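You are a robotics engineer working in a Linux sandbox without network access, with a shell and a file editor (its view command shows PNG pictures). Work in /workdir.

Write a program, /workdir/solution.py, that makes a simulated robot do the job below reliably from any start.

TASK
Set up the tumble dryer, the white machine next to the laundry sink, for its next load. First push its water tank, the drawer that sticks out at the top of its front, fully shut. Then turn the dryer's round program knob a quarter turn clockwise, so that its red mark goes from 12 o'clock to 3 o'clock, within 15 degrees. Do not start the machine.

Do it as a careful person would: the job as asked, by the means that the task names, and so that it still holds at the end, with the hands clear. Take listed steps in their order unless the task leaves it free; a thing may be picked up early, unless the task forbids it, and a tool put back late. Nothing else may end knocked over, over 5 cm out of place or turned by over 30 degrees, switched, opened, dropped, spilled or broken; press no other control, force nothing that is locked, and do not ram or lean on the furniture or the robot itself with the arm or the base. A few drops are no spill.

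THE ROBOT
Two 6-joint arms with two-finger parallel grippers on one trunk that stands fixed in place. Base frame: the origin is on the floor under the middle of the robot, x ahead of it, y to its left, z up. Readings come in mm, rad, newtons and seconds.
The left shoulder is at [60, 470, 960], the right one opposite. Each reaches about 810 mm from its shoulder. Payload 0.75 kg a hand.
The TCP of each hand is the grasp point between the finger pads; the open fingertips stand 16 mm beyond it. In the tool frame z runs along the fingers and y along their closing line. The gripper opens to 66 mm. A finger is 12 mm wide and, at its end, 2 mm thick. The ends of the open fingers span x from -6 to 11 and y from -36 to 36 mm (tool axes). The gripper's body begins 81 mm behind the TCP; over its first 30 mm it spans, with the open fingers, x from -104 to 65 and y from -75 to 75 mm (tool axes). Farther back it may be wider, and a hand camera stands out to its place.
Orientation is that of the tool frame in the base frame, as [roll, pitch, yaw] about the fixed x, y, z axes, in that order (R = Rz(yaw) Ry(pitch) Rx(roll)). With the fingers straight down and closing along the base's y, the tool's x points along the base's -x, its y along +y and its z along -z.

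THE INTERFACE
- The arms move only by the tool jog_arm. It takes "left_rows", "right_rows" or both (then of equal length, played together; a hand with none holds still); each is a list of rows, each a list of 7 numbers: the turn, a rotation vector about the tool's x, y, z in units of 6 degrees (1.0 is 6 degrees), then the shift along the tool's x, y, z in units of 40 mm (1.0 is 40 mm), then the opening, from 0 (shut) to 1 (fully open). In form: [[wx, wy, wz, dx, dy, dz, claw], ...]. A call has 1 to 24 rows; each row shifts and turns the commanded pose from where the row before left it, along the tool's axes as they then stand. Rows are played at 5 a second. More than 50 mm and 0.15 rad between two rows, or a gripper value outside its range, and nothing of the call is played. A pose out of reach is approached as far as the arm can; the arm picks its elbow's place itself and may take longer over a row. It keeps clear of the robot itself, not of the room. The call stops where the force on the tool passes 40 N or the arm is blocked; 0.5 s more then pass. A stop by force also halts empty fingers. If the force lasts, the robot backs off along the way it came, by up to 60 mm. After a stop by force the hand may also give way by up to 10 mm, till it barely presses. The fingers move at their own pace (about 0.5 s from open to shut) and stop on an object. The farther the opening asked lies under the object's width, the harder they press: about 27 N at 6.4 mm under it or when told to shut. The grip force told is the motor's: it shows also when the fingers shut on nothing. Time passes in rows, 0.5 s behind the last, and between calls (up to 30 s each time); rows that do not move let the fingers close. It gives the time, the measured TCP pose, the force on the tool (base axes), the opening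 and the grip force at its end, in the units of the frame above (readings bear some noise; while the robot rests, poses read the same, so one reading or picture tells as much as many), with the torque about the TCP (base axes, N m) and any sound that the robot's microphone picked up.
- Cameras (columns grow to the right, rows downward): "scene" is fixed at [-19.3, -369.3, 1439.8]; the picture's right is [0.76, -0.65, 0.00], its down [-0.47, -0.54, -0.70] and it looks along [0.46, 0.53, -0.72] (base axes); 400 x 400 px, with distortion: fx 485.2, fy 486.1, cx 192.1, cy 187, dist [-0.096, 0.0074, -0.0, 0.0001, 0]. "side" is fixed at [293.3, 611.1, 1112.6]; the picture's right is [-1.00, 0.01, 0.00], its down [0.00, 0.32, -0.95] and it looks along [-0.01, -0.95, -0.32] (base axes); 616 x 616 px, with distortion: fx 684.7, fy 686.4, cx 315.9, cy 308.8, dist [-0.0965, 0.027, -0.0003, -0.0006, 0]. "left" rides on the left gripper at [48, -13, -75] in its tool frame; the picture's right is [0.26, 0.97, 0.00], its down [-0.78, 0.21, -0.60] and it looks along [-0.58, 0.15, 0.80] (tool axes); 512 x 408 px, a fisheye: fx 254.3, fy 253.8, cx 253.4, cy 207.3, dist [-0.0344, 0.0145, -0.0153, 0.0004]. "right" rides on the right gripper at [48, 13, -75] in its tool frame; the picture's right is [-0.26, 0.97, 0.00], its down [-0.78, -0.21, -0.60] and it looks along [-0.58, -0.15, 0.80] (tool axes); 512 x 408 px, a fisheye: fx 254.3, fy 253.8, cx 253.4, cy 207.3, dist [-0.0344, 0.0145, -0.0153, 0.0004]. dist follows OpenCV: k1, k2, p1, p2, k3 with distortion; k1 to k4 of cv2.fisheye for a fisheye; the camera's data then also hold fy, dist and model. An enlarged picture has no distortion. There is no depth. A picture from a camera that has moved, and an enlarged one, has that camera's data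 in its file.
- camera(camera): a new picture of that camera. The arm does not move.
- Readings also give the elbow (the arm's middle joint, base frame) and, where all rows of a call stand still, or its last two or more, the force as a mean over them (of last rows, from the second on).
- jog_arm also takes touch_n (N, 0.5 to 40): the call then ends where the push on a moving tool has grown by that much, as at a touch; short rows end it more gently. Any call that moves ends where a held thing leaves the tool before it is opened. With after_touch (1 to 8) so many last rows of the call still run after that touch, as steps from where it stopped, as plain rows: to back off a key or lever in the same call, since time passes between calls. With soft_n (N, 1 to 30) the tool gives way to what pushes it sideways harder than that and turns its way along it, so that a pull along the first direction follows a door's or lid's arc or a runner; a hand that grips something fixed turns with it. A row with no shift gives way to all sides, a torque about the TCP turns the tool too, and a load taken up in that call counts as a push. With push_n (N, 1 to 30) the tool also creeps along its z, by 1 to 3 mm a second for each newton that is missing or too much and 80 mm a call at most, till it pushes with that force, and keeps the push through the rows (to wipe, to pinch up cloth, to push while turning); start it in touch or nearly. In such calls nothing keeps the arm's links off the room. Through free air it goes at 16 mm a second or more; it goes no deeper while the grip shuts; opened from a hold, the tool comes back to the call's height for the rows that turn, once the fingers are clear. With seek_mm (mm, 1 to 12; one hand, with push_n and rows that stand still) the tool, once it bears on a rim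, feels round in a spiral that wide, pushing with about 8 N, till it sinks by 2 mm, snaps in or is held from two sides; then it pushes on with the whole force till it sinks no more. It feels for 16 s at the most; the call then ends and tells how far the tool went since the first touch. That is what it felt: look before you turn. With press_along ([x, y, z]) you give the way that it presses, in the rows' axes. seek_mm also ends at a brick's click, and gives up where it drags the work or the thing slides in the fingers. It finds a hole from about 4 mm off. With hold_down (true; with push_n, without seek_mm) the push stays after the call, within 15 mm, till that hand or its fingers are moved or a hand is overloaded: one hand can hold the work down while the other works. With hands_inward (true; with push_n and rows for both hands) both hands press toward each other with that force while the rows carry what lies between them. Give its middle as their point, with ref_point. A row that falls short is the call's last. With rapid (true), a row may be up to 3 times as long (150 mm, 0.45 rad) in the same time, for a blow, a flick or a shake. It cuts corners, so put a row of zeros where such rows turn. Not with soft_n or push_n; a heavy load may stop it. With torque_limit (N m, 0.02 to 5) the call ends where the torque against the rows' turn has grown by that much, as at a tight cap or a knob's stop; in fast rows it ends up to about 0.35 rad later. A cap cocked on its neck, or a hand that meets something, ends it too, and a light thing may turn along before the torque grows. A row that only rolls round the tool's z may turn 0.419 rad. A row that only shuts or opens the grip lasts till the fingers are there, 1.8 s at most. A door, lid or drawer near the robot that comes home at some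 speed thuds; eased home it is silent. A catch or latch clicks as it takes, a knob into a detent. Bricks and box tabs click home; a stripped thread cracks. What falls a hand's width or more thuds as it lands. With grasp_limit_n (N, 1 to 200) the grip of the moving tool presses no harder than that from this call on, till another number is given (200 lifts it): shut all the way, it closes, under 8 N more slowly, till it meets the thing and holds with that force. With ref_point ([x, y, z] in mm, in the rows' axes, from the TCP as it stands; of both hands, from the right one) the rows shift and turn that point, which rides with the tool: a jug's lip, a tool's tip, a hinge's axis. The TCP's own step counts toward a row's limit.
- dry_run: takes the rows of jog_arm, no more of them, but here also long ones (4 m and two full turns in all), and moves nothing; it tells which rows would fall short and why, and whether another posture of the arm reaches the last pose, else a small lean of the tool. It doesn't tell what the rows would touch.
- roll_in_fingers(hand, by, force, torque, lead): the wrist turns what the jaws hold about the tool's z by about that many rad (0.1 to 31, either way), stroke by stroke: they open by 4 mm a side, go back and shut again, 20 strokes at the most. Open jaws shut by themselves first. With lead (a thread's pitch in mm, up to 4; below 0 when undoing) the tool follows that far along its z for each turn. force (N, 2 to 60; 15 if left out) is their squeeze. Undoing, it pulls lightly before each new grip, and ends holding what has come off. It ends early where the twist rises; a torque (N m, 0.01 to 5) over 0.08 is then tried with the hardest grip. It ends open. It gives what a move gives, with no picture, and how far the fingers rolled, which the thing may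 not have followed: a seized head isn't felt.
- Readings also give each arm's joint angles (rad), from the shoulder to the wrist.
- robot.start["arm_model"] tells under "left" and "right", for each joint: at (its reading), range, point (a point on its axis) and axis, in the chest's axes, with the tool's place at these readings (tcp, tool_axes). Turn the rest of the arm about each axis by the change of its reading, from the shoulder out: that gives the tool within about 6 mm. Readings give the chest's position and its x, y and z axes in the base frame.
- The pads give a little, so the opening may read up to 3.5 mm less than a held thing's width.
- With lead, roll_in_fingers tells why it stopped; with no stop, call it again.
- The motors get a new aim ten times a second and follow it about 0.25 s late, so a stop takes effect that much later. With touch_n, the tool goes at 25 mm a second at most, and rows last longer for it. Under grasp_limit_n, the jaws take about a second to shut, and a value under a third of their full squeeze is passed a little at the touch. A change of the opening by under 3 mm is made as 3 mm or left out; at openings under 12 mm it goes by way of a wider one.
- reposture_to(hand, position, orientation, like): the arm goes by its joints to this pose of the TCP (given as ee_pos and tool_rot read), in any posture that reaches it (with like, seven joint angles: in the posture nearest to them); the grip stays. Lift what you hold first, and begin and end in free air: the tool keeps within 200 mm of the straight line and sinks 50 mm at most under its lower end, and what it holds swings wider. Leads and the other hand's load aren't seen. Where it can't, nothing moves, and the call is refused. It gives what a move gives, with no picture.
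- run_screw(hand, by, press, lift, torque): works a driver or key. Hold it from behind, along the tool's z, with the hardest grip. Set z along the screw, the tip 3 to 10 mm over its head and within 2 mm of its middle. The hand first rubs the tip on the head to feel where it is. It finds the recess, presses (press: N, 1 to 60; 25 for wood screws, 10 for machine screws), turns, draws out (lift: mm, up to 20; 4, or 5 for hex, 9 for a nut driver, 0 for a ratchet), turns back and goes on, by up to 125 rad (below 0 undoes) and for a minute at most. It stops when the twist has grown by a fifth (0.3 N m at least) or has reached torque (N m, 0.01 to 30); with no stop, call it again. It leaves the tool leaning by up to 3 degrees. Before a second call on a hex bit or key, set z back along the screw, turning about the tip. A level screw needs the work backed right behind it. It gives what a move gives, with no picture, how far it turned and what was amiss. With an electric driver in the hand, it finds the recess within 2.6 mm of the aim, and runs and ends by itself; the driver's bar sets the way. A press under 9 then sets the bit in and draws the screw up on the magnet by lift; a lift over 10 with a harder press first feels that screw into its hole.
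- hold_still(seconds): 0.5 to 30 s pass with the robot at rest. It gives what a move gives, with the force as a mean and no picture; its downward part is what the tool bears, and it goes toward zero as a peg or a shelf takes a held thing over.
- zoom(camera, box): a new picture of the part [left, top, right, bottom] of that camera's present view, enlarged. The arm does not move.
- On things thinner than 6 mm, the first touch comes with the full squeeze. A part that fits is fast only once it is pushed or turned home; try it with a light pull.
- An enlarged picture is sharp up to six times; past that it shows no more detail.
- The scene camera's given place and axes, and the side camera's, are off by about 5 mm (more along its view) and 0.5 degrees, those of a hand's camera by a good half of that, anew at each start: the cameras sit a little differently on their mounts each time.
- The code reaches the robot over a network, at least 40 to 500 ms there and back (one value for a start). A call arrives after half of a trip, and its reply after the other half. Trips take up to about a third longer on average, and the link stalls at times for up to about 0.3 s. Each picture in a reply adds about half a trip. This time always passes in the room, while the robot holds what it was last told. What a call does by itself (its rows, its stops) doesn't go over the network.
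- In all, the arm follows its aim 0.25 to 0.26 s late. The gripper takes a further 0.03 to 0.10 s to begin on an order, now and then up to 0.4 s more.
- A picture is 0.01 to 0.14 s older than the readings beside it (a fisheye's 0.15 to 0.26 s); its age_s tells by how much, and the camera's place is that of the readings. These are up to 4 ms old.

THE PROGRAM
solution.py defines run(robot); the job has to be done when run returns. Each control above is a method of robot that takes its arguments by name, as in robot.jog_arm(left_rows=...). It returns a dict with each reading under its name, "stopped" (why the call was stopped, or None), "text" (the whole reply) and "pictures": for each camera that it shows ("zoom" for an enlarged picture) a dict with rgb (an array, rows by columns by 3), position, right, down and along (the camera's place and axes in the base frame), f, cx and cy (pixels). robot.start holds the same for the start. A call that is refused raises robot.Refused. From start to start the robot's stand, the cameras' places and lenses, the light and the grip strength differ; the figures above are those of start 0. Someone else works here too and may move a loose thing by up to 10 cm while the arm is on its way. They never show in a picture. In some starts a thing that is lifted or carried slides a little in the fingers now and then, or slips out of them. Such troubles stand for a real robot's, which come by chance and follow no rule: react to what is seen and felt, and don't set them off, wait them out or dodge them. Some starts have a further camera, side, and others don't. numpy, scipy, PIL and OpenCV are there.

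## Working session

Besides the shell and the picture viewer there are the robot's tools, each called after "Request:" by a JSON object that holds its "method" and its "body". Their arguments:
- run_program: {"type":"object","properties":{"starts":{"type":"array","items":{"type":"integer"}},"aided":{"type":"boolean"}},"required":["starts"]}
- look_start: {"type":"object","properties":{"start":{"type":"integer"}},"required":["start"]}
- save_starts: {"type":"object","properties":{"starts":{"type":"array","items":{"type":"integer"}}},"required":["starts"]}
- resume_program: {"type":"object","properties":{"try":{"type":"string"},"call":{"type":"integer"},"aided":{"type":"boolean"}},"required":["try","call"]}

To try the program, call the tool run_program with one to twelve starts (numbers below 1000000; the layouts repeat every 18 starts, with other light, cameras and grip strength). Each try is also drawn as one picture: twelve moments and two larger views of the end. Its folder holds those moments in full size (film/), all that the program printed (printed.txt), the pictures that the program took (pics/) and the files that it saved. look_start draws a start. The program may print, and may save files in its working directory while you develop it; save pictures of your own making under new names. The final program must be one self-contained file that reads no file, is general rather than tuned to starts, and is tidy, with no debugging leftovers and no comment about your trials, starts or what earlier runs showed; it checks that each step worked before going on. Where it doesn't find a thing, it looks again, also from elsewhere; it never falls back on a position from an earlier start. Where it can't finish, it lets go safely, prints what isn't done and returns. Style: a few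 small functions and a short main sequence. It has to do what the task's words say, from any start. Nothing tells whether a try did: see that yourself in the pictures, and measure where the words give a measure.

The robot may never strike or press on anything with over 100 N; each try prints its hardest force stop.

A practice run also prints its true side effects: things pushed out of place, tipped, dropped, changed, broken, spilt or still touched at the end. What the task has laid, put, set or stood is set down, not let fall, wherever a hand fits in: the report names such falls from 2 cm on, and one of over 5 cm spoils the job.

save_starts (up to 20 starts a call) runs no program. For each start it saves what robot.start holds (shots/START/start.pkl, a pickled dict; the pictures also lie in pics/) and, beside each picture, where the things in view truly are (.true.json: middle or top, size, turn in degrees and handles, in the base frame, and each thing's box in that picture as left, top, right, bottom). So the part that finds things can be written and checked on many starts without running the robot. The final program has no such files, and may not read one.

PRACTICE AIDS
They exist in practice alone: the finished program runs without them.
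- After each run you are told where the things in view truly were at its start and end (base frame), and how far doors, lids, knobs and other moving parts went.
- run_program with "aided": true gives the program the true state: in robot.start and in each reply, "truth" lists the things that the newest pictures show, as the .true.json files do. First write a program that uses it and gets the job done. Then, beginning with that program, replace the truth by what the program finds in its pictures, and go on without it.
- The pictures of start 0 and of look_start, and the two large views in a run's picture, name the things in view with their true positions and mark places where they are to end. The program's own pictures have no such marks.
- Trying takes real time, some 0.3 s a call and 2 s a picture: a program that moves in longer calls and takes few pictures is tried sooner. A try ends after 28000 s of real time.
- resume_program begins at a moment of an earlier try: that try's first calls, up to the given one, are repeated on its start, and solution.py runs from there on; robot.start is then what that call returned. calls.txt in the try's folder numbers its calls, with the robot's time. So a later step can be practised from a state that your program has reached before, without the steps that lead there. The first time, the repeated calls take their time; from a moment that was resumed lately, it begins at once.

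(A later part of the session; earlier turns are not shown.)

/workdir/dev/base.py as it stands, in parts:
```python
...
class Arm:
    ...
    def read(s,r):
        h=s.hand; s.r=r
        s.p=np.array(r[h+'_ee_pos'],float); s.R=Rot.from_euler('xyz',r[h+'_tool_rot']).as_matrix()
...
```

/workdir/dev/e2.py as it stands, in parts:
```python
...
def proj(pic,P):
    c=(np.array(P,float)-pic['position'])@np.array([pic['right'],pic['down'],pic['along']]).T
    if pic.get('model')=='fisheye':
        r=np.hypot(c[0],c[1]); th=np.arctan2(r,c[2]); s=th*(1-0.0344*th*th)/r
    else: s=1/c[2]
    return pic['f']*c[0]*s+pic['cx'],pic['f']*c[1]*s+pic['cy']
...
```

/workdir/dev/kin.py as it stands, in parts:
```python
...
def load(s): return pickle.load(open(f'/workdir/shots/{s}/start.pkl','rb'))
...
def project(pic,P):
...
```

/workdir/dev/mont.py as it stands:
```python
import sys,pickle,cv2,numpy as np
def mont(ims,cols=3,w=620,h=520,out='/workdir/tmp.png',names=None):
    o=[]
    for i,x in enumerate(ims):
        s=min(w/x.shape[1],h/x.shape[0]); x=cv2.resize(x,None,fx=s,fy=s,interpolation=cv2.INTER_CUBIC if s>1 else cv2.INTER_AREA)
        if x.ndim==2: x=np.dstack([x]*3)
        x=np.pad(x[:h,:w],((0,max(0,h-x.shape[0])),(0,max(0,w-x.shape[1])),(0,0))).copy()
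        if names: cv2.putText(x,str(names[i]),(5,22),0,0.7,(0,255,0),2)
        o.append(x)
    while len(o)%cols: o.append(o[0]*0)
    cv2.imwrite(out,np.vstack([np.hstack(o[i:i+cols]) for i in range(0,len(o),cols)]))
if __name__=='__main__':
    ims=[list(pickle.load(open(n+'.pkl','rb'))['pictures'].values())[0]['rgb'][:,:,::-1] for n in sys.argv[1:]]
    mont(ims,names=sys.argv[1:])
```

View /workdir/tmp1.png

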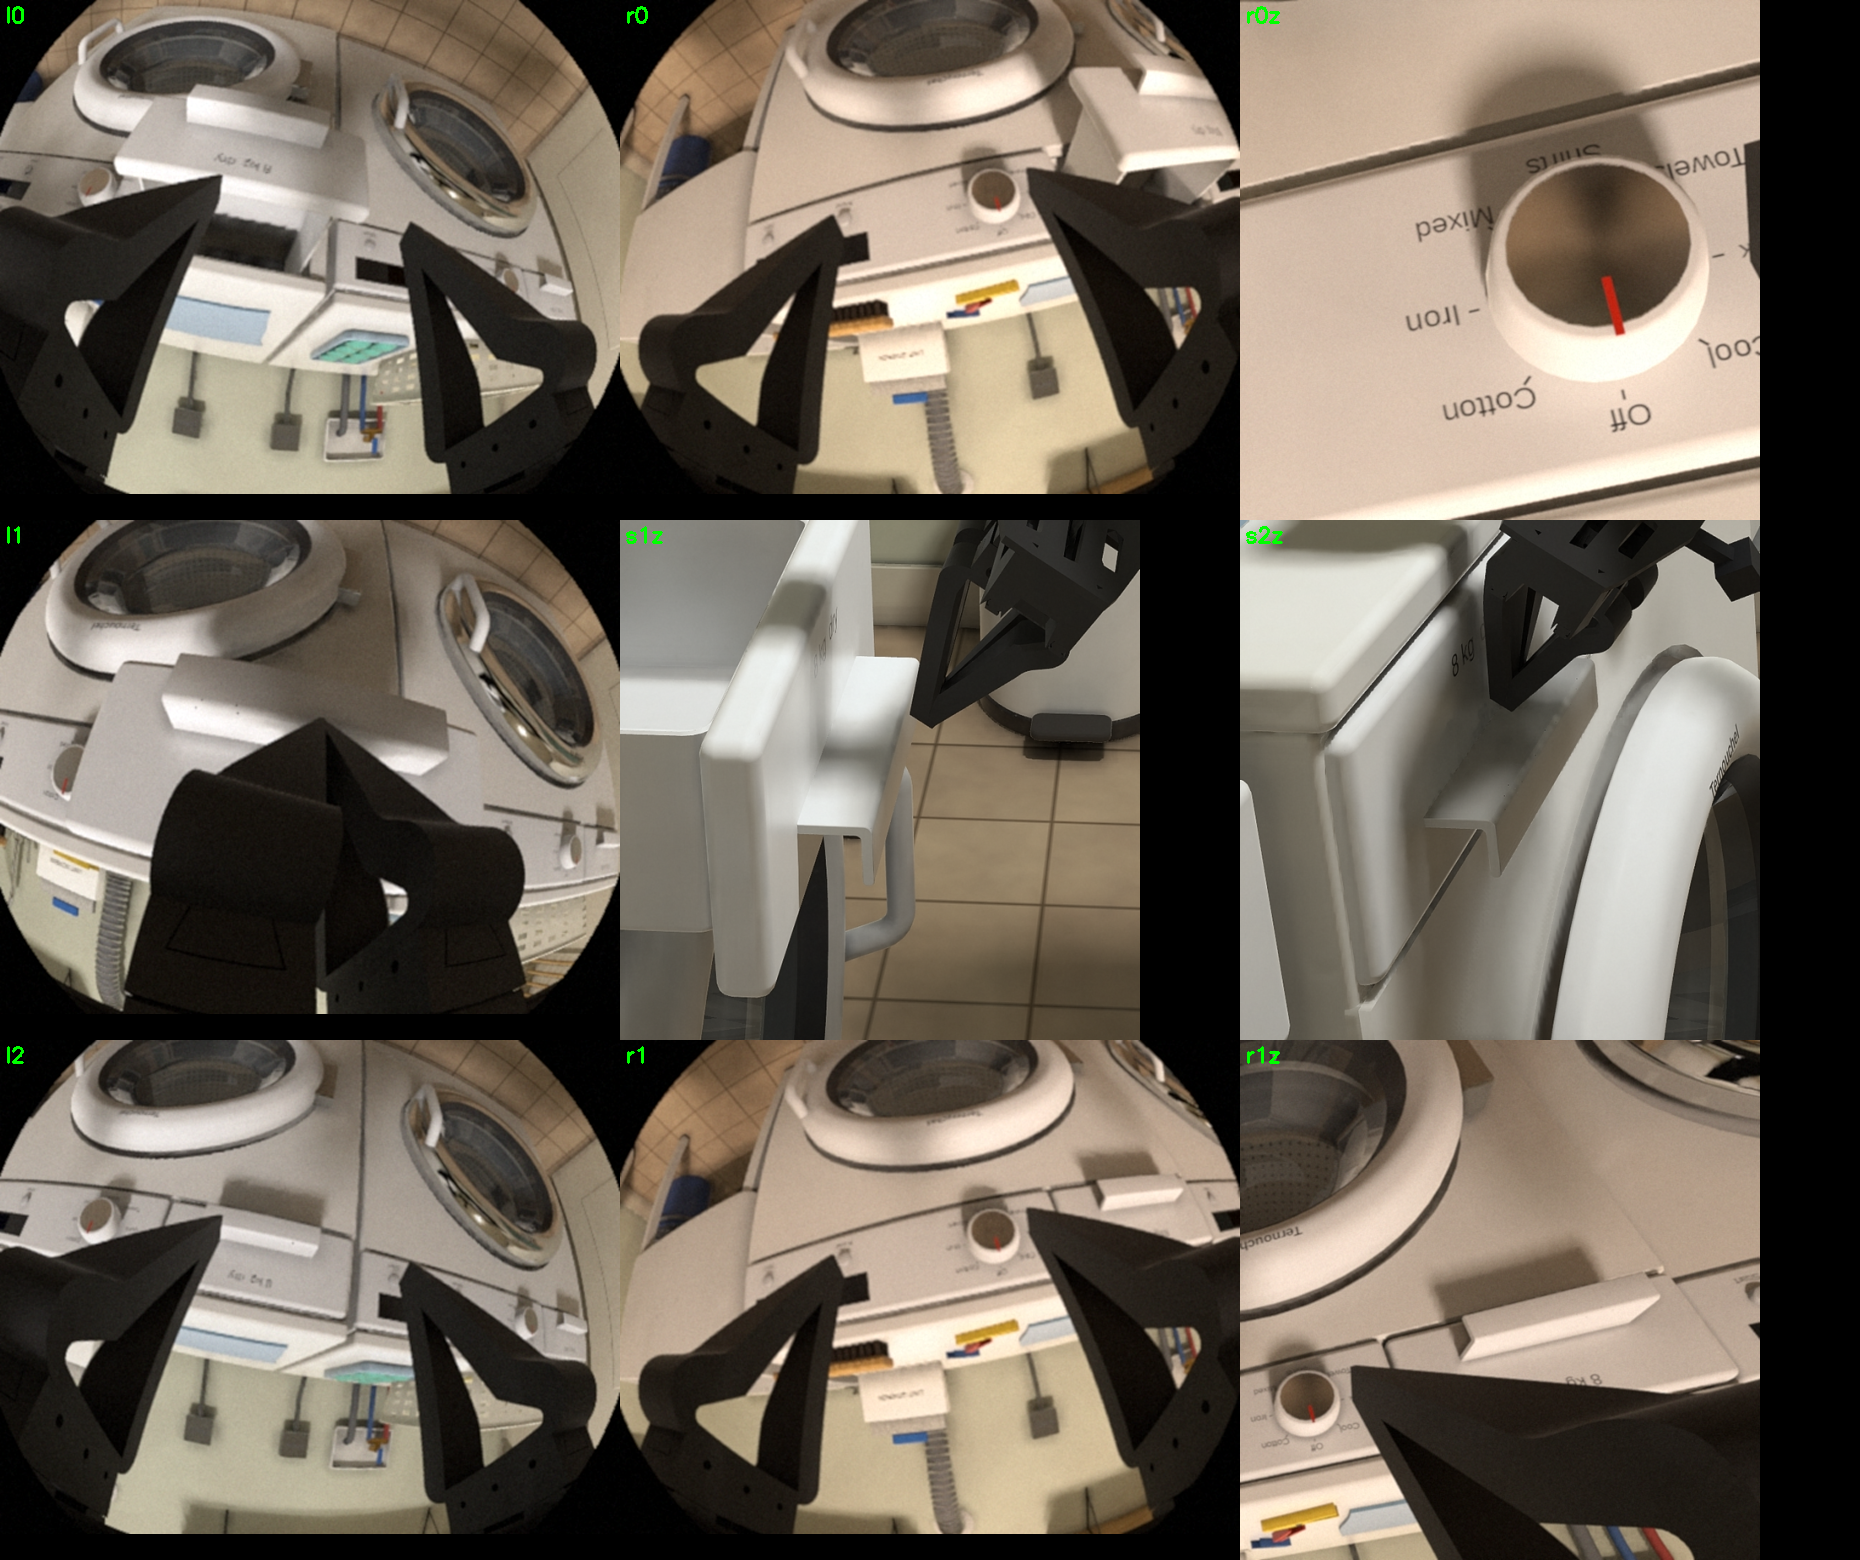

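View /workdir/tmp.png

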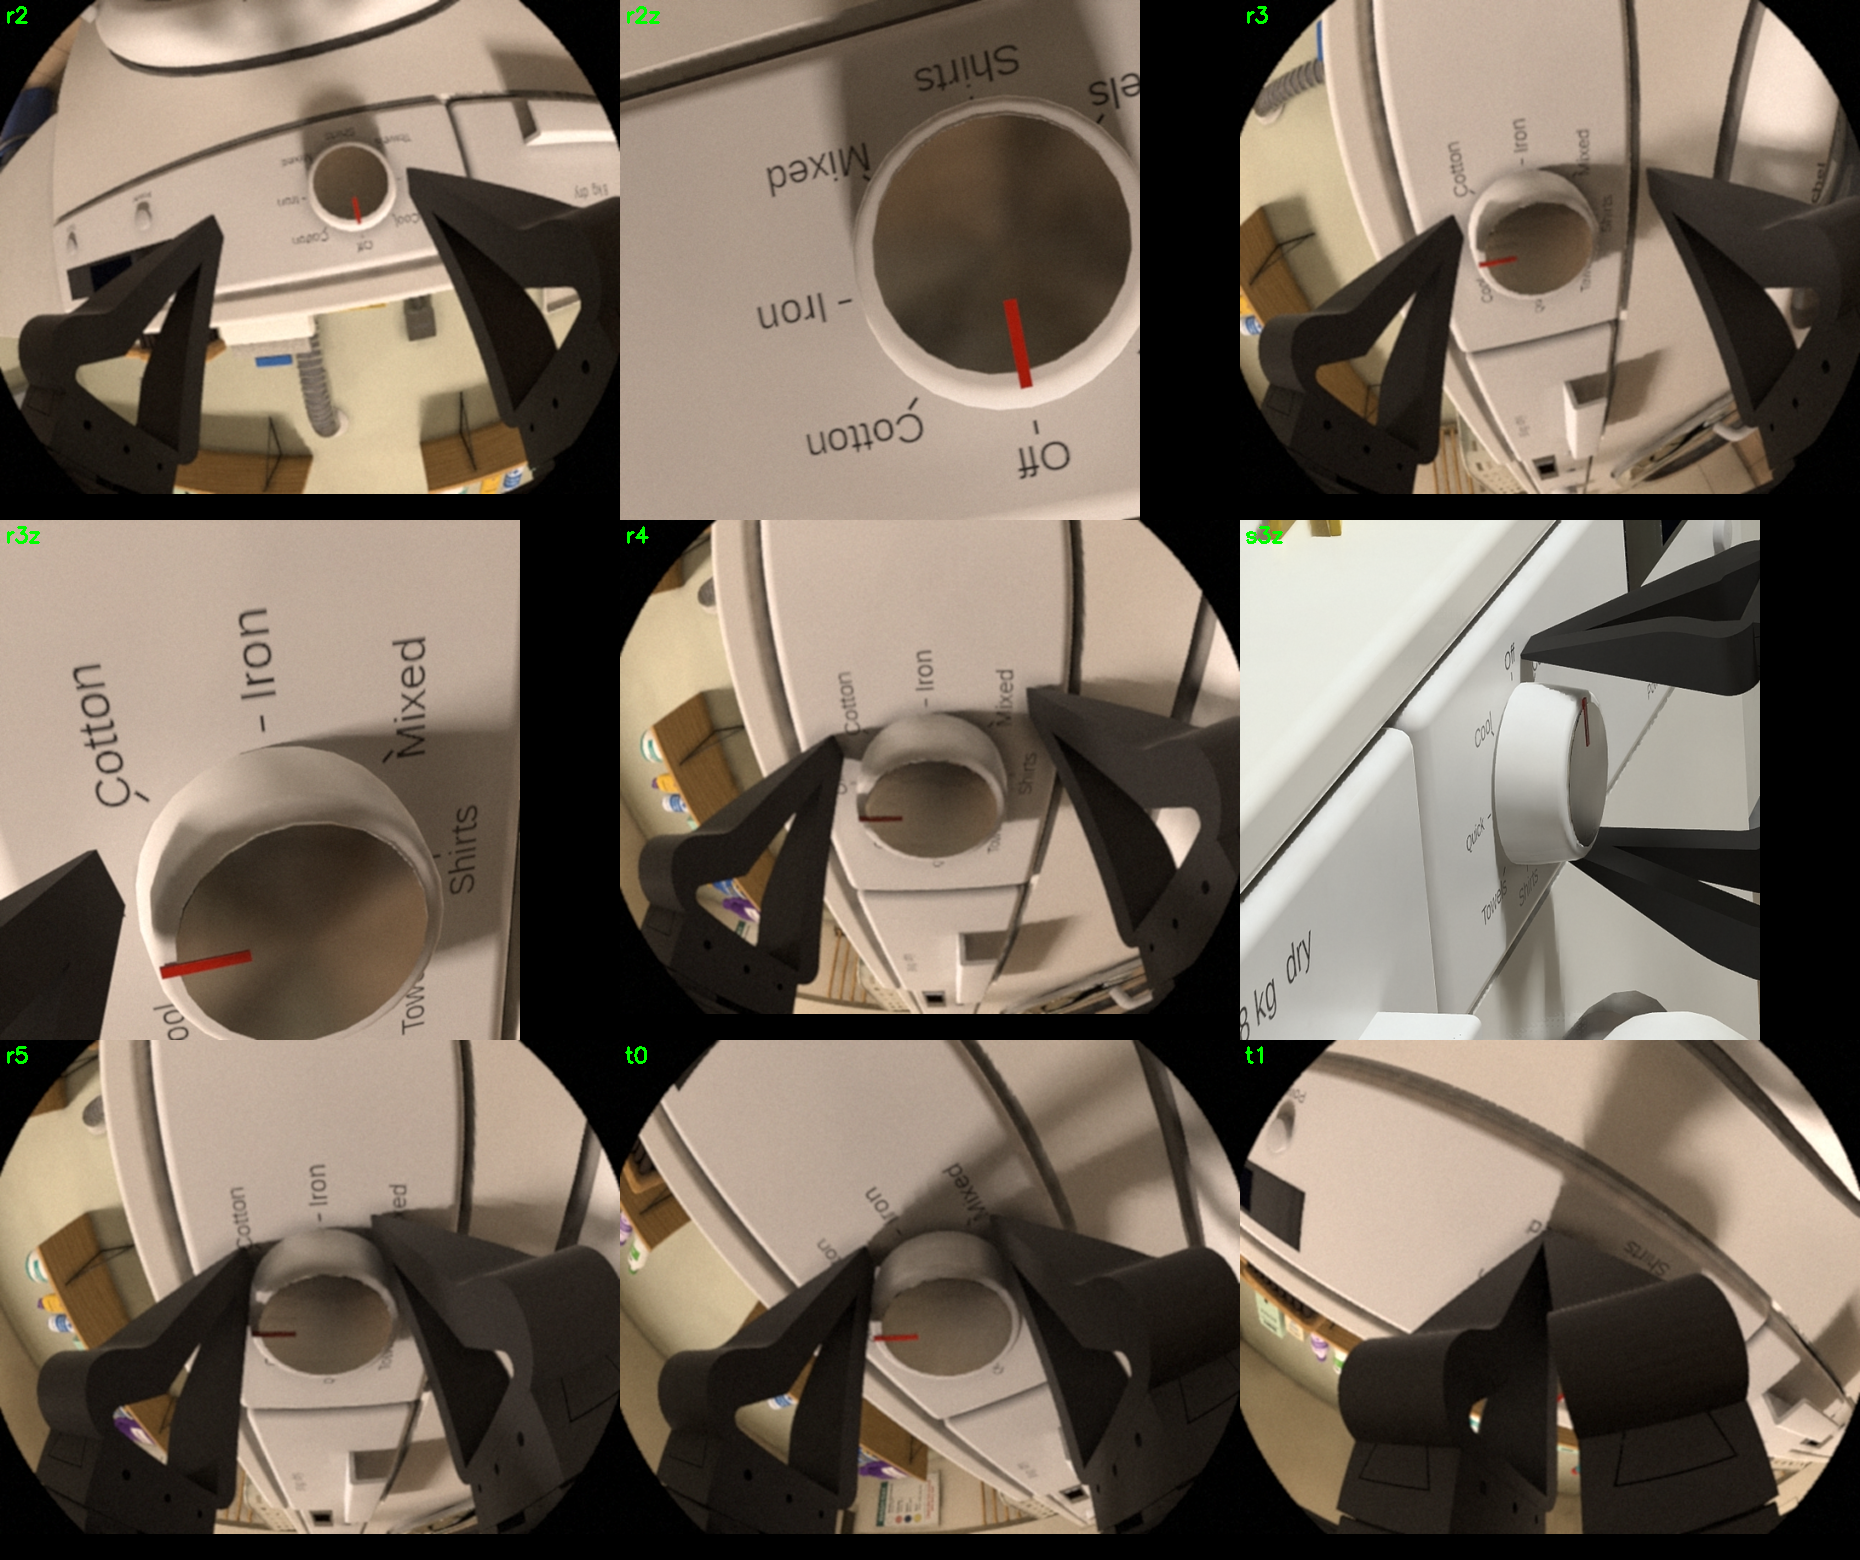

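```bash
cd /workdir/dev; cat > rect.py <<'E'
from kin import *
from mont import mont
import sys
np.set_printoptions(precision=2,suppress=True,linewidth=160)
def getpic(path):
    r=pickle.load(open(path,'rb')); return r,list(r['pictures'].values())[0]
def dryer(s):
    import json,glob
    th={}
    for f in glob.glob(f'/workdir/shots/{s}/pics/*.true.json'):
        for t in json.load(open(f))['things']: th[t['name']]=t
    a=np.array(th['tumble dryer start button']['centre']); b=np.array(th['tumble dryer water tank']['handles'][0]); K=np.array(th['tumble dryer program dial']['pivot'])
    d=b-a; yaw=np.arctan2(d[1],d[0])-np.arctan2(444,-143)
    return K,Rot.from_euler('z',yaw).as_matrix()
def rectify(pic,K,R,X=0,yr=(330,-330),zr=(90,-200),s=2):
    Y,Z=np.meshgrid(np.arange(yr[0],yr[1],-1/s),np.arange(zr[0],zr[1],-1/s))
    P=np.stack([np.full_like(Y,X),Y,Z],-1).reshape(-1,3)@R.T+K
    uv=project(pic,P).reshape(*Y.shape,2).astype(np.float32)
    return cv2.remap(pic['rgb'][:,:,::-1].copy(),uv[...,0],uv[...,1],cv2.INTER_CUBIC)
if __name__=='__main__':
    ims=[]
    for run,s,n in [('003_start0',0,'r1'),('003_start0',0,'r2'),('003_start0',0,'l2'),('002_start8',8,'v1'),('002_start8',8,'v2'),('003_start0',0,'r0')]:
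        K,R=dryer(s); r,p=getpic(f'/workdir/runs/{run}/{n}.pkl'); im=rectify(p,K,R,s=1.5)
        for y,z in [(0,0),(-155,-16),(-260,-16),(184,-25)]: cv2.drawMarker(im,(int((330-y)*1.5),int((90-z)*1.5)),(0,255,0))
        ims.append(im)
    mont(ims,2,990,435)
E
python3 rect.py
```

```text
(no output)
```

View /workdir/tmp.png

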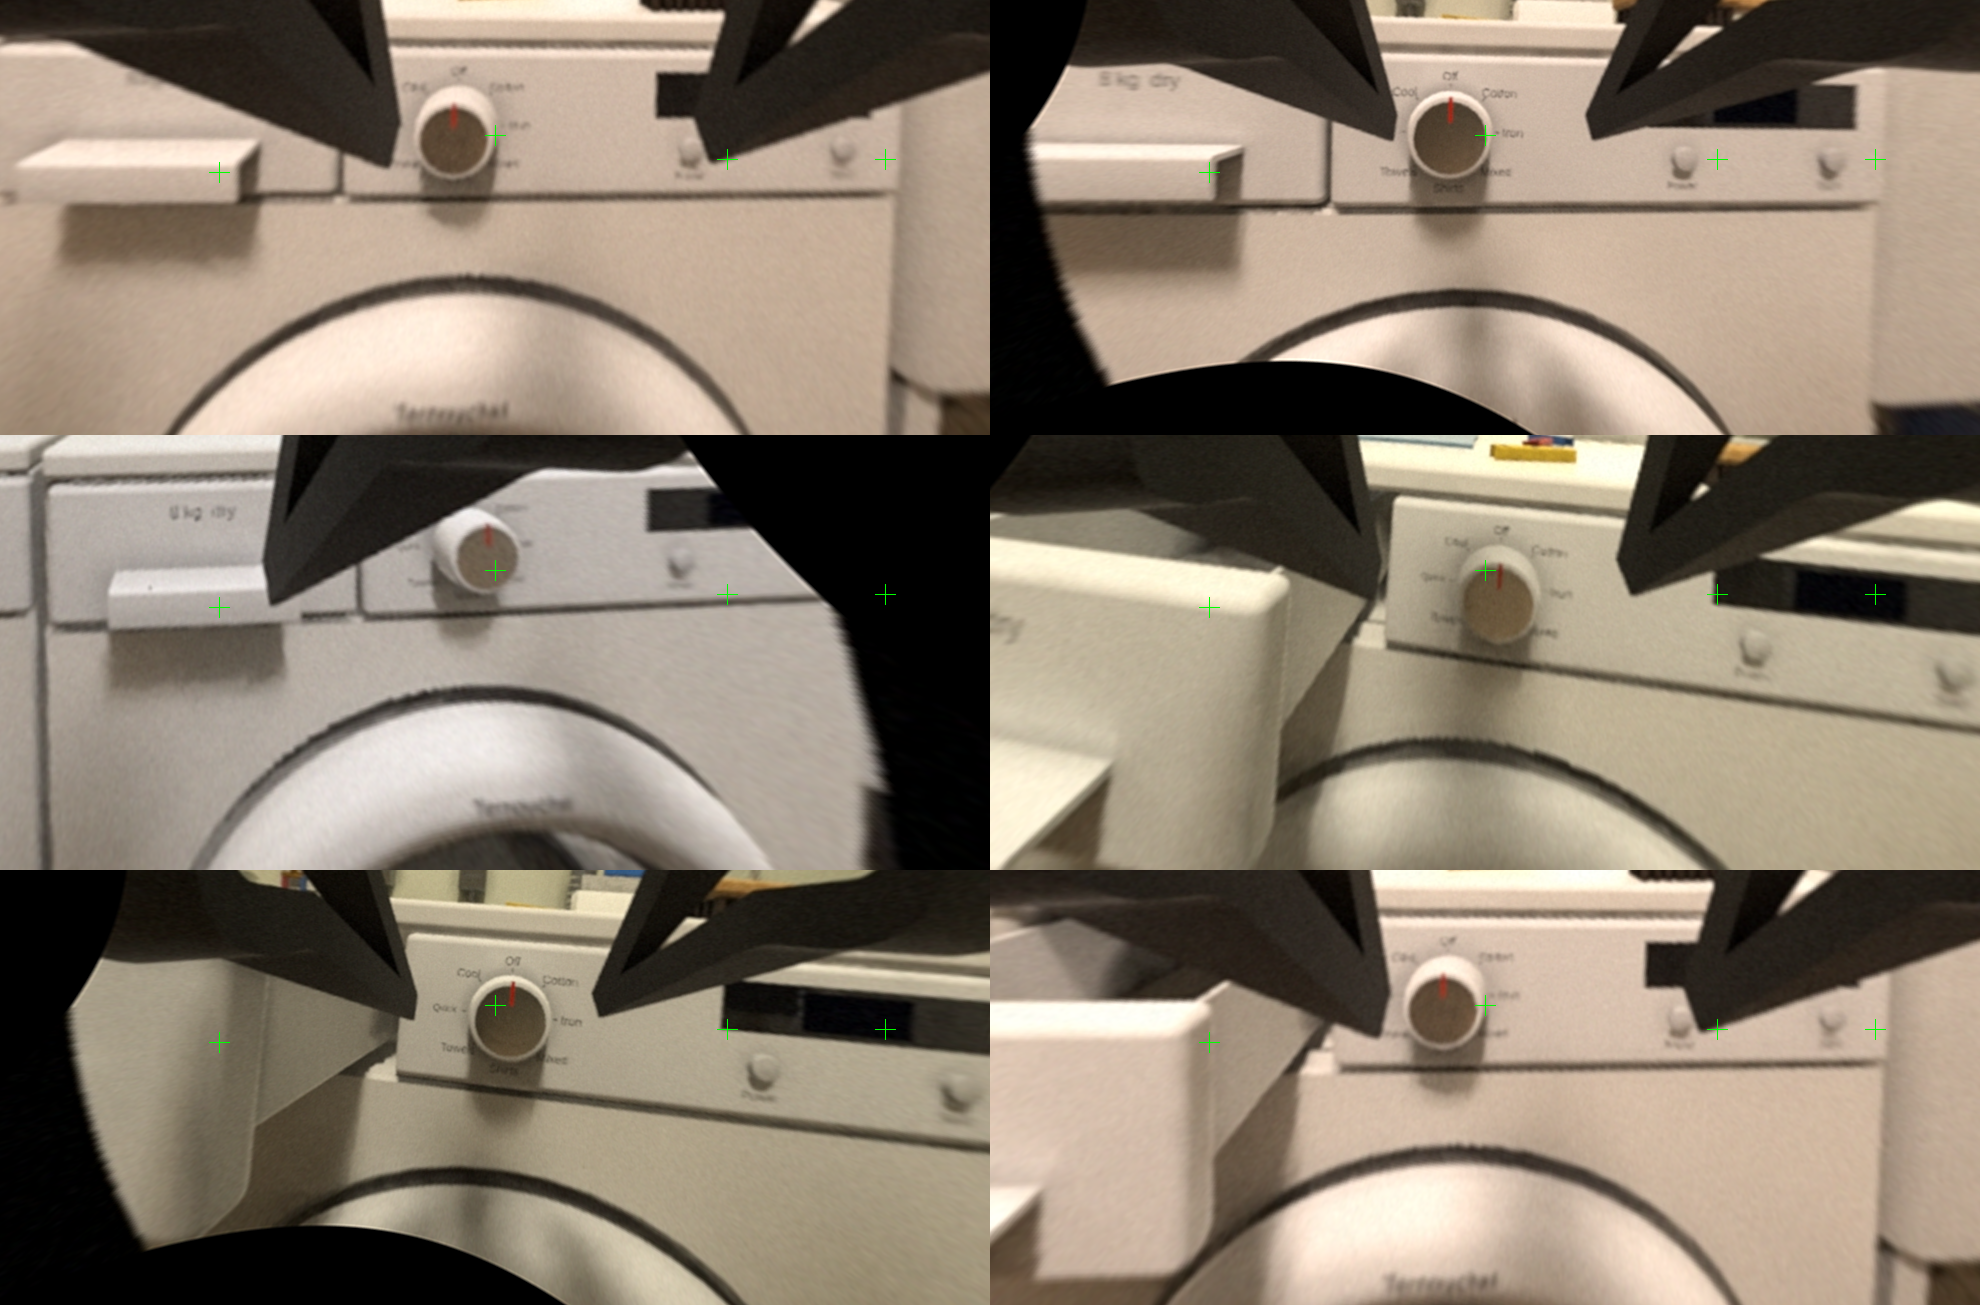

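```bash
cd /workdir/dev; cat > ba.py <<'E'
from rect import *
from scipy.ndimage import map_coordinates, gaussian_filter1d
from scipy.optimize import least_squares
NAMES=['rd','xd','z1','z2','dy1','dy2','dz1','dz2','gy','gz','gr','gx','ys']
M0=dict(rd=20.5,xd=-21,z1=-47,z2=56,dy1=-135,dy2=-278,dz1=4,dz2=34,gy=-8,gz=-340,gr=240,gx=3,ys=80)
def model(m,shut):
    P=[];N=[];G=[]
    def add(p,n,g): P.append(p);N.append(np.broadcast_to(n,p.shape));G.extend([g]*len(p))
    a=np.radians(np.arange(0,360,7.5)); c=np.c_[0*a,np.sin(a),np.cos(a)]
    add(c*m['rd']+[m['xd'],0,0],c,0)
    y=np.arange(-270,70,6.); o=np.ones_like(y)
    add(np.c_[0*o,y,m['z1']*o],[0,0,1],1); add(np.c_[0*o,y,m['z2']*o],[0,0,-1],2)
    t=np.linspace(.05,.95,20); y=m['dy1']+t*(m['dy2']-m['dy1']); o=np.ones_like(y)
    add(np.c_[0*o,y,m['dz1']*o],[0,0,-1],3); add(np.c_[0*o,y,m['dz2']*o],[0,0,1],3)
    t=np.linspace(.15,.85,6); z=m['dz1']+t*(m['dz2']-m['dz1']); o=np.ones_like(z)
    add(np.c_[0*o,m['dy1']*o,z],[0,1,0],3); add(np.c_[0*o,m['dy2']*o,z],[0,-1,0],3)
    a=np.radians(np.arange(-60,60,2)); c=np.c_[0*a,np.sin(a),np.cos(a)]
    add(c*m['gr']+[m['gx'],m['gy'],m['gz']],c,4)
    if shut:
        z=np.arange(-40,50,5.); o=np.ones_like(z); add(np.c_[0*o,m['ys']*o,z],[0,-1,0],5)
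    return np.vstack(P),np.vstack(N).astype(float),np.array(G)
def fmask(pic):
    g=cv2.GaussianBlur(pic['rgb'].astype(np.float32).mean(2),(0,0),1)
    if pic.get('model')!='fisheye': return np.zeros(g.shape,bool)
    d=(g<0.36*np.percentile(g,85)).astype(np.uint8)
    d=cv2.morphologyEx(d,cv2.MORPH_OPEN,np.ones((7,7)))
    n,l=cv2.connectedComponents(d)
    m=np.isin(l,[l[-2,2],l[-2,-2],l[2,2],l[2,-2]])&(d>0)
    return cv2.dilate(m.astype(np.uint8),np.ones((9,9)))>0
def edges(pic,mask,K,R,P,N,L):
    g=pic['rgb'].astype(np.float32).mean(2)
    uv=project(pic,P@R.T+K); n=project(pic,(P+.1*N)@R.T+K)-uv
    T=np.cross(N,[1,0,0]); t=project(pic,(P+.1*T)@R.T+K)-uv; t/=np.linalg.norm(t,axis=1,keepdims=True)
    nn=np.c_[-t[:,1],t[:,0]]; sc=(nn*n).sum(1); nn*=np.sign(sc)[:,None]; sc=np.abs(sc)*10
    s=np.arange(-40,40.01,.25)
    q=uv[:,None]+s[None,:,None]*nn[:,None]
    pr=sum(map_coordinates(g,[q[...,1]+k*t[:,1:],q[...,0]+k*t[:,:1]],order=1) for k in(-1.5,0,1.5))/3
    bad=map_coordinates(mask.astype(float),[q[...,1],q[...,0]],order=0,cval=1)>0
    d=gaussian_filter1d(pr,3,axis=1,order=1)*4
    win=np.abs(s)[None]<=np.maximum(L*sc,2)[:,None]
    d=np.where(win,d,-9); i=d.argmax(1); k=np.arange(len(i))
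    ok=(d[k,i]>4)&~bad[k,i]&(np.abs(s[i])<np.maximum(L*sc,2)-.3)&~bad[k,len(s)//2]
    return q[k,i],nn,ok
def pose(x,K,R): return K+x[:3],Rot.from_rotvec(x[3:6]).as_matrix()@R
if __name__=='__main__':
    # initial poses from three hand-picked points in the rectified montage
    V=[]
    for run,s,n,shut,off,pts in [('003_start0',0,'r1',1,(0,0),[(454,141),(690,151),(843,149),(470,276)]),('003_start0',0,'r2',1,(990,0),[(1449,135),(1684,158),(1831,160),(1465,289)]),('003_start0',0,'l2',1,(0,435),[(487,557),(680,562),None,(480,686)]),('002_start8',8,'v1',0,(990,435),[(1498,602),(1754,646),(1952,675),(1495,739)]),('002_start8',8,'v2',0,(0,870),[(510,1020),(762,1069),(958,1089),(508,1168)]),('003_start0',0,'r0',0,(990,870),[(1444,1011),(1680,1020),(1833,1019),(1460,1146)])]:
        K,R=dryer(s); r,p=getpic(f'/workdir/runs/{run}/{n}.pkl')
        X=np.array([[-21,0,0],[-3,-155,-16],[-3,-260,-16],[3,-8,-100.]]); use=[i for i,q in enumerate(pts) if q]
        uv=project(p,np.array([[0,330-(pts[i][0]-off[0])/1.5,90-(pts[i][1]-off[1])/1.5] for i in use])@R.T+K)
        def f(x):
            k,rr=pose(x,K,R); cam=rr.T@(p['position']-k)-R.T@(p['position']-K)
            return np.r_[(project(p,X[use]@rr.T+k)-uv).ravel(),cam/15]
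        x=least_squares(f,np.zeros(6),x_scale=[1,1,1,.01,.01,.01]).x
        ps=[p]
        try: ps.append(getpic(f'/workdir/runs/{run}/{n}z.pkl' if n!='v1' else f'/workdir/runs/{run}/z1.pkl')[1])
        except FileNotFoundError: pass
        V.append(dict(n=n,K=K,R=R,x=x,ps=ps,shut=shut,X=X[use][:-1],uv=uv[:-1],r=r))
    m=dict(M0)
    for L in (12,8,5,4,3,2,2):
        obs=[]
        for v in V:
            P,N,G=model(m,v['shut']); k,rr=pose(v['x'],v['K'],v['R'])
            obs.append([edges(p,fmask(p),k,rr,P,N,L) for p in v['ps']])
        def f(z):
            mm=dict(zip(NAMES,z)); out=[]
            for j,(v,ob) in enumerate(zip(V,obs)):
                P,N,G=model(mm,v['shut']); k,rr=pose(z[len(NAMES)+6*j:][:6],v['K'],v['R'])
                for p,(q,nn,ok) in zip(v['ps'],ob): out.append(((project(p,P@rr.T+k)-q)*nn).sum(1)[ok]*(254/p['f'])**.5)
                out.append((project(v['ps'][0],v['X']@rr.T+k)-v['uv']).ravel())
            return np.concatenate(out)
        z=least_squares(f,np.r_[[m[n] for n in NAMES],np.concatenate([v['x'] for v in V])],loss='cauchy',f_scale=max(.4,L/6),x_scale='jac',max_nfev=30).x
        m=dict(zip(NAMES,z))
        for j,v in enumerate(V): v['x']=z[len(NAMES)+6*j:][:6]
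        print(L,{k:round(float(x),1) for k,x in m.items()},np.median(np.abs(f(z))))
    ims=[]
    for v in V:
        k,rr=pose(v['x'],v['K'],v['R']); p=v['ps'][0]; h='left' if v['n'][0]=='l' else 'right'; tcp=np.array(v['r'][h+'_ee_pos'])
        print(v['n'],'true-read tcp',v['R']@rr.T@(tcp-k)+v['K']-tcp,'rot',np.degrees(Rot.from_matrix(v['R']@rr.T).as_rotvec()))
        im=rectify(p,k,rr,s=1.5); P,N,G=model(m,v['shut'])
        for x,y,z in P[G!=0]: cv2.circle(im,(int((330-y)*1.5),int((90-z)*1.5)),1,(0,255,0))
        ims.append(im)
    mont(ims,2,990,435); pickle.dump((m,V),open('ba.pkl','wb'))
E
python3 ba.py
```

```text
12 {'rd': 20.5, 'xd': -22.8, 'z1': -45.9, 'z2': 50.4, 'dy1': -133.1, 'dy2': -365.7, 'dz1': 2.6, 'dz2': 32.9, 'gy': -5.1, 'gz': -341.7, 'gr': 235.9, 'gx': 9.7, 'ys': 73.7} 0.3201536973933141
8 {'rd': 20.5, 'xd': -22.7, 'z1': -45.9, 'z2': 50.4, 'dy1': -133.1, 'dy2': -169.9, 'dz1': 2.8, 'dz2': 32.6, 'gy': -5.3, 'gz': -341.6, 'gr': 236.0, 'gx': 9.6, 'ys': 73.7} 0.29795803489732453
5 {'rd': 20.2, 'xd': -22.7, 'z1': -45.5, 'z2': 49.8, 'dy1': -132.2, 'dy2': -132.4, 'dz1': 2.8, 'dz2': 32.9, 'gy': -5.5, 'gz': -340.7, 'gr': 235.1, 'gx': 10.6, 'ys': 72.8} 0.2616662554232101
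4 {'rd': 20.2, 'xd': -22.6, 'z1': -45.7, 'z2': 49.7, 'dy1': -132.2, 'dy2': -132.9, 'dz1': 2.4, 'dz2': 32.9, 'gy': -5.4, 'gz': -340.0, 'gr': 234.6, 'gx': 9.8, 'ys': 72.8} 0.24971531634481112
3 {'rd': 20.3, 'xd': -22.1, 'z1': -45.5, 'z2': 49.7, 'dy1': -132.1, 'dy2': -132.2, 'dz1': 2.7, 'dz2': 33.3, 'gy': -5.3, 'gz': -339.8, 'gr': 234.7, 'gx': 9.5, 'ys': 72.9} 0.23919431774389066
2 {'rd': 20.3, 'xd': -21.9, 'z1': -45.6, 'z2': 49.7, 'dy1': -132.1, 'dy2': -132.0, 'dz1': 2.8, 'dz2': 33.4, 'gy': -5.1, 'gz': -339.8, 'gr': 234.7, 'gx': 9.0, 'ys': 73.0} 0.23555737441617772
2 {'rd': 20.3, 'xd': -21.9, 'z1': -45.6, 'z2': 49.7, 'dy1': -132.2, 'dy2': -132.2, 'dz1': 2.8, 'dz2': 33.5, 'gy': -5.1, 'gz': -339.7, 'gr': 234.7, 'gx': 9.0, 'ys': 72.9} 0.2431574708862337Traceback (most recent call last):
  File "/workdir/dev/ba.py", line 79, in <module>
    k,rr=pose(v['x'],v['K'],v['R']); p=v['ps'][0]; h='left' if v['n'][0]=='l' else 'right'; tcp=np.array(v['r'][h+'_ee_pos'])
                                                                                                         ~~~~~~^^^^^^^^^^^^^
KeyError: 'right_ee_pos'
```

View /workdir/tmp.png

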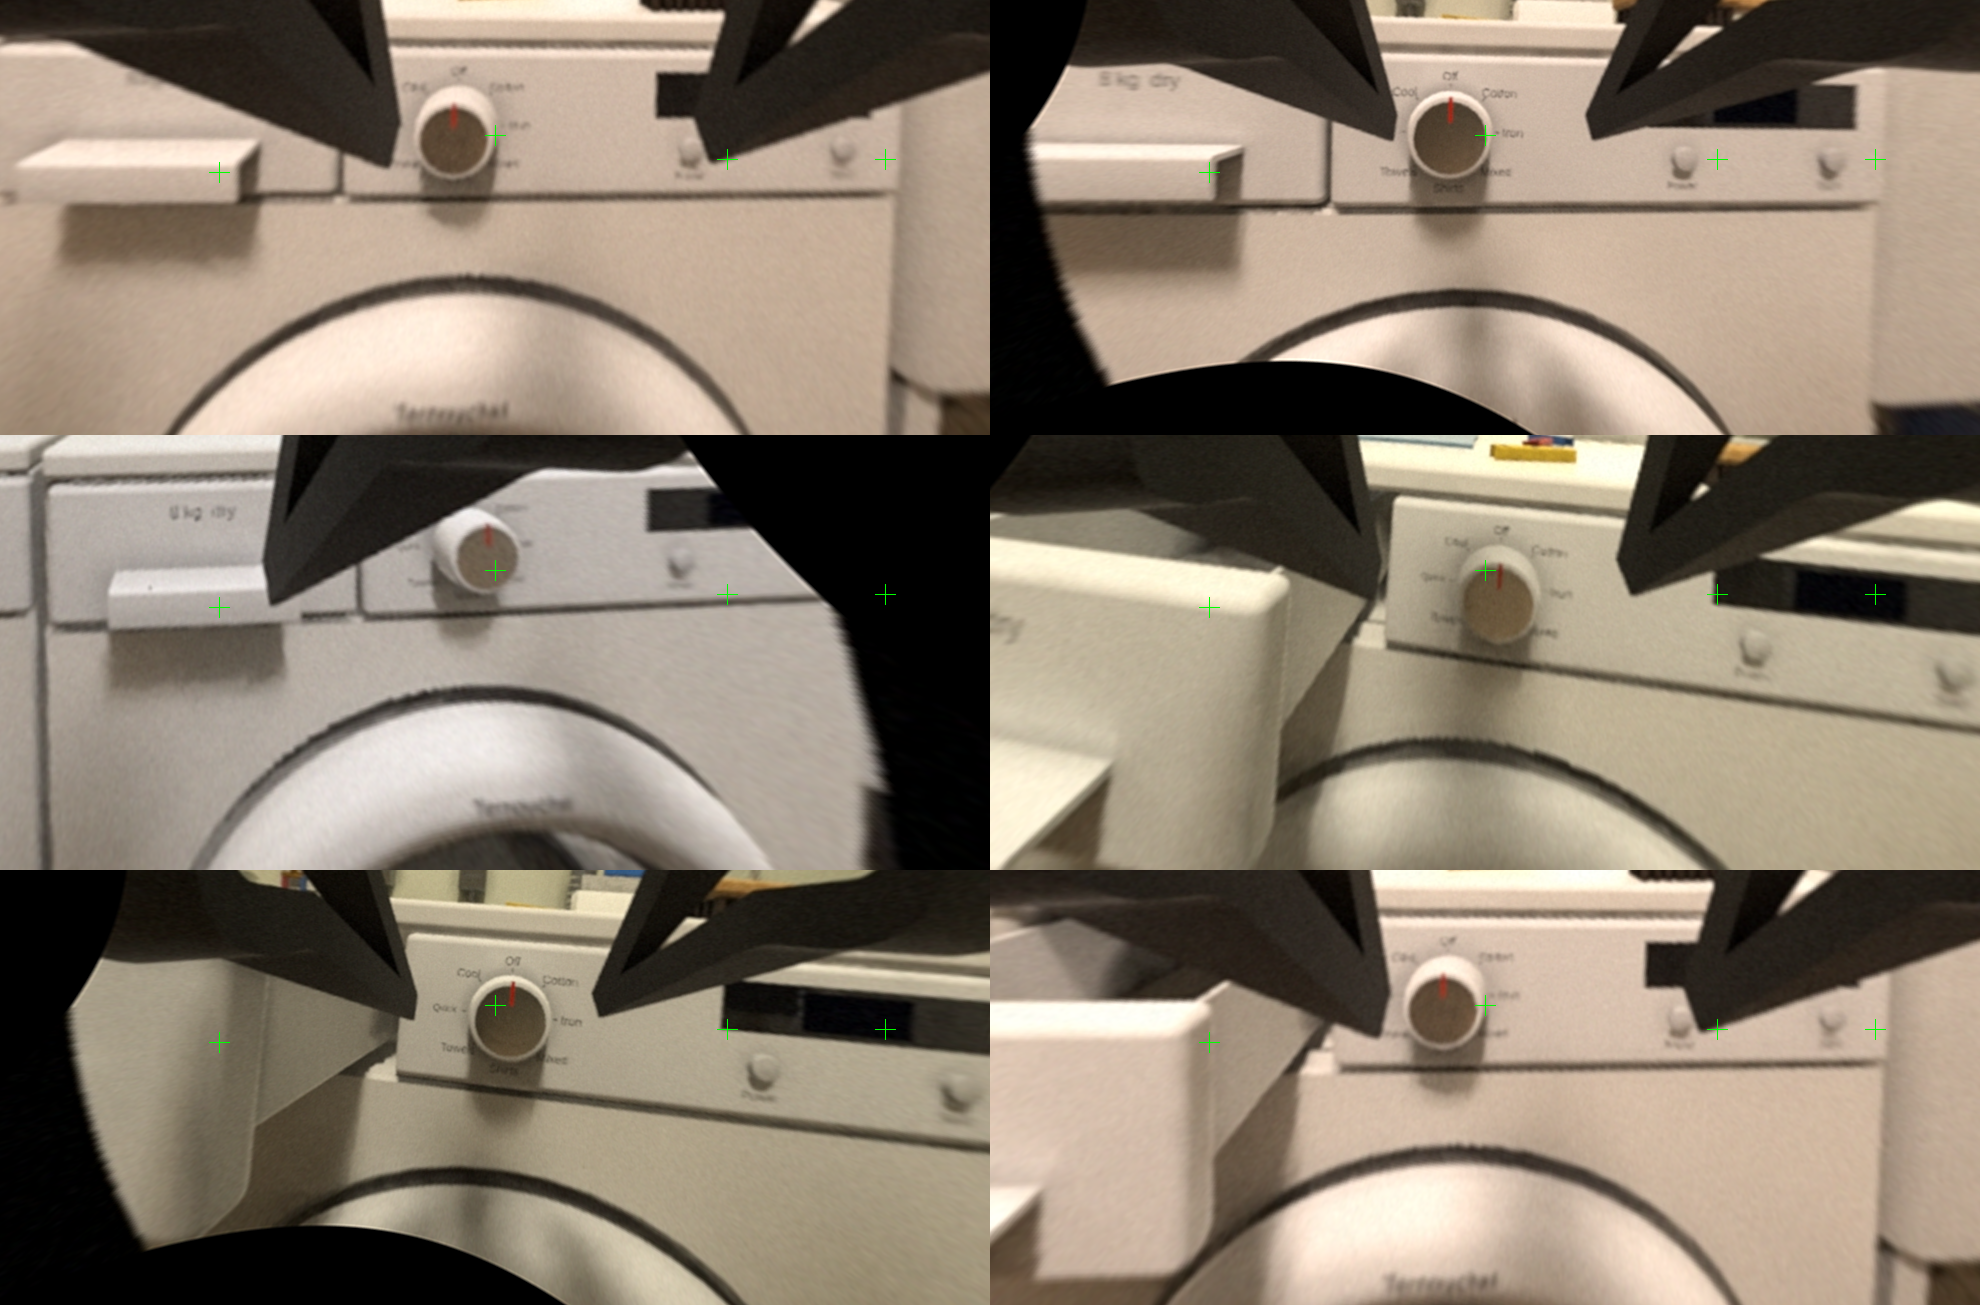

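```bash
cd /workdir/dev; python3 - <<'E'
s=open('ba.py').read()
s=s.replace("tcp=np.array(v['r'][h+'_ee_pos'])","tcp,_=tool_of(p,h)")
s=s.replace("def pose(x","""def tool_of(p,h):
    g=1 if h=='right' else -1
    c=np.array([[-.2588*g,.9659,0],[-.777,-.208*g,-.594],[-.574,-.154*g,.804]]); u,_,vt=np.linalg.svd(c); c=u@vt
    R=np.array([p['right'],p['down'],p['along']]).T@c
    return p['position']-R@[48,13*g,-75],R
def pose(x""")
s=s.replace("mm=dict(zip(NAMES,z)); out=[]","mm=dict(zip(NAMES,z)); out=[[(mm['dy2']+275)/3]]")
open('ba.py','w').write(s)
E
python3 ba.py; python3 -c "
from kin import *
np.set_printoptions(precision=4,suppress=True)
for s in range(4):
  st=load(s)
  for h in ('right','left'):
    p=st['pictures'][h]; R=Rot.from_euler('xyz',st[h+'_tool_rot']).as_matrix()
    print(h,R.T@(p['position']-st[h+'_ee_pos']),(np.array([p['right'],p['down'],p['along']])@R).ravel())
"
```

```text
12 {'rd': 20.2, 'xd': -22.8, 'z1': -45.3, 'z2': 49.9, 'dy1': -131.8, 'dy2': -275.0, 'dz1': 2.4, 'dz2': 32.3, 'gy': -5.4, 'gz': -338.8, 'gr': 233.9, 'gx': 10.5, 'ys': 72.6} 0.32376095880298034
8 {'rd': 20.2, 'xd': -22.9, 'z1': -45.6, 'z2': 49.8, 'dy1': -132.4, 'dy2': -275.0, 'dz1': 2.4, 'dz2': 32.5, 'gy': -5.6, 'gz': -340.1, 'gr': 234.8, 'gx': 10.4, 'ys': 72.8} 0.29379061072919327
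5 {'rd': 20.2, 'xd': -22.6, 'z1': -45.6, 'z2': 49.8, 'dy1': -132.3, 'dy2': -275.0, 'dz1': 2.8, 'dz2': 33.0, 'gy': -5.5, 'gz': -340.5, 'gr': 235.0, 'gx': 10.4, 'ys': 72.8} 0.2546948837573544
4 {'rd': 20.2, 'xd': -22.5, 'z1': -45.6, 'z2': 49.7, 'dy1': -132.2, 'dy2': -275.0, 'dz1': 2.9, 'dz2': 33.1, 'gy': -5.5, 'gz': -340.1, 'gr': 234.7, 'gx': 9.9, 'ys': 72.8} 0.2522553923531572
3 {'rd': 20.3, 'xd': -22.2, 'z1': -45.6, 'z2': 49.7, 'dy1': -132.2, 'dy2': -275.0, 'dz1': 3.1, 'dz2': 33.3, 'gy': -5.2, 'gz': -339.6, 'gr': 234.5, 'gx': 9.2, 'ys': 73.0} 0.23926061924218456
2 {'rd': 20.3, 'xd': -22.0, 'z1': -45.6, 'z2': 49.7, 'dy1': -132.2, 'dy2': -275.0, 'dz1': 3.2, 'dz2': 33.4, 'gy': -5.1, 'gz': -339.6, 'gr': 234.6, 'gx': 9.0, 'ys': 73.0} 0.23982812014097205
2 {'rd': 20.3, 'xd': -21.9, 'z1': -45.6, 'z2': 49.7, 'dy1': -132.2, 'dy2': -275.0, 'dz1': 3.2, 'dz2': 33.5, 'gy': -5.0, 'gz': -339.7, 'gr': 234.7, 'gx': 8.9, 'ys': 73.0} 0.24861983955943934
r1 true-read tcp [ -0.8  -13.05 -11.36] rot [-1.25 -0.75 -2.7 ]
r2 true-read tcp [  5.78 -17.21  -4.9 ] rot [-1.06 -0.93 -3.66]
l2 true-read tcp [-6.7  -6.05 -8.74] rot [ 1.32 -0.42 -2.12]
v1 true-read tcp [ 1.91  1.51 -2.09] rot [-4.3  -2.79  5.04]
v2 true-read tcp [-0.29  4.57  1.16] rot [-4.93 -2.66  4.02]
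r0 true-read tcp [ -0.19 -12.9  -12.24] rot [-1.2  -0.9  -2.84]
right [ 49.0054  13.1309 -75.2744] [-0.2529  0.9675 -0.0004 -0.7761 -0.2032 -0.597  -0.5777 -0.1507  0.8022]
left [ 48.7648 -12.7322 -74.4032] [ 0.2587  0.9659  0.0001 -0.7746  0.2075 -0.5975 -0.5773  0.1544  0.8018]
right [ 48.9304  13.1814 -75.1583] [-0.255   0.9669 -0.0017 -0.7756 -0.2055 -0.5966 -0.5773 -0.1509  0.8024]
left [ 48.3848 -12.8446 -74.0555] [ 0.2565  0.9666 -0.0005 -0.7753  0.2053 -0.5972 -0.5771  0.1536  0.8021]
right [ 49.1541  13.3824 -75.1066] [-0.2568  0.9664 -0.0002 -0.7759 -0.2063 -0.5962 -0.5762 -0.1528  0.8028]
left [ 48.421  -12.7911 -74.1591] [ 0.2554  0.9668 -0.     -0.7765  0.2051 -0.5958 -0.576   0.1521  0.8031]
right [ 49.0719  13.199  -75.1915] [-0.256   0.9667 -0.0015 -0.7748 -0.2061 -0.5976 -0.578  -0.1518  0.8018]
left [ 48.4283 -12.8824 -74.2494] [ 0.2553  0.9669 -0.0007 -0.7755  0.2044 -0.5973 -0.5773  0.1531  0.802 ]
```

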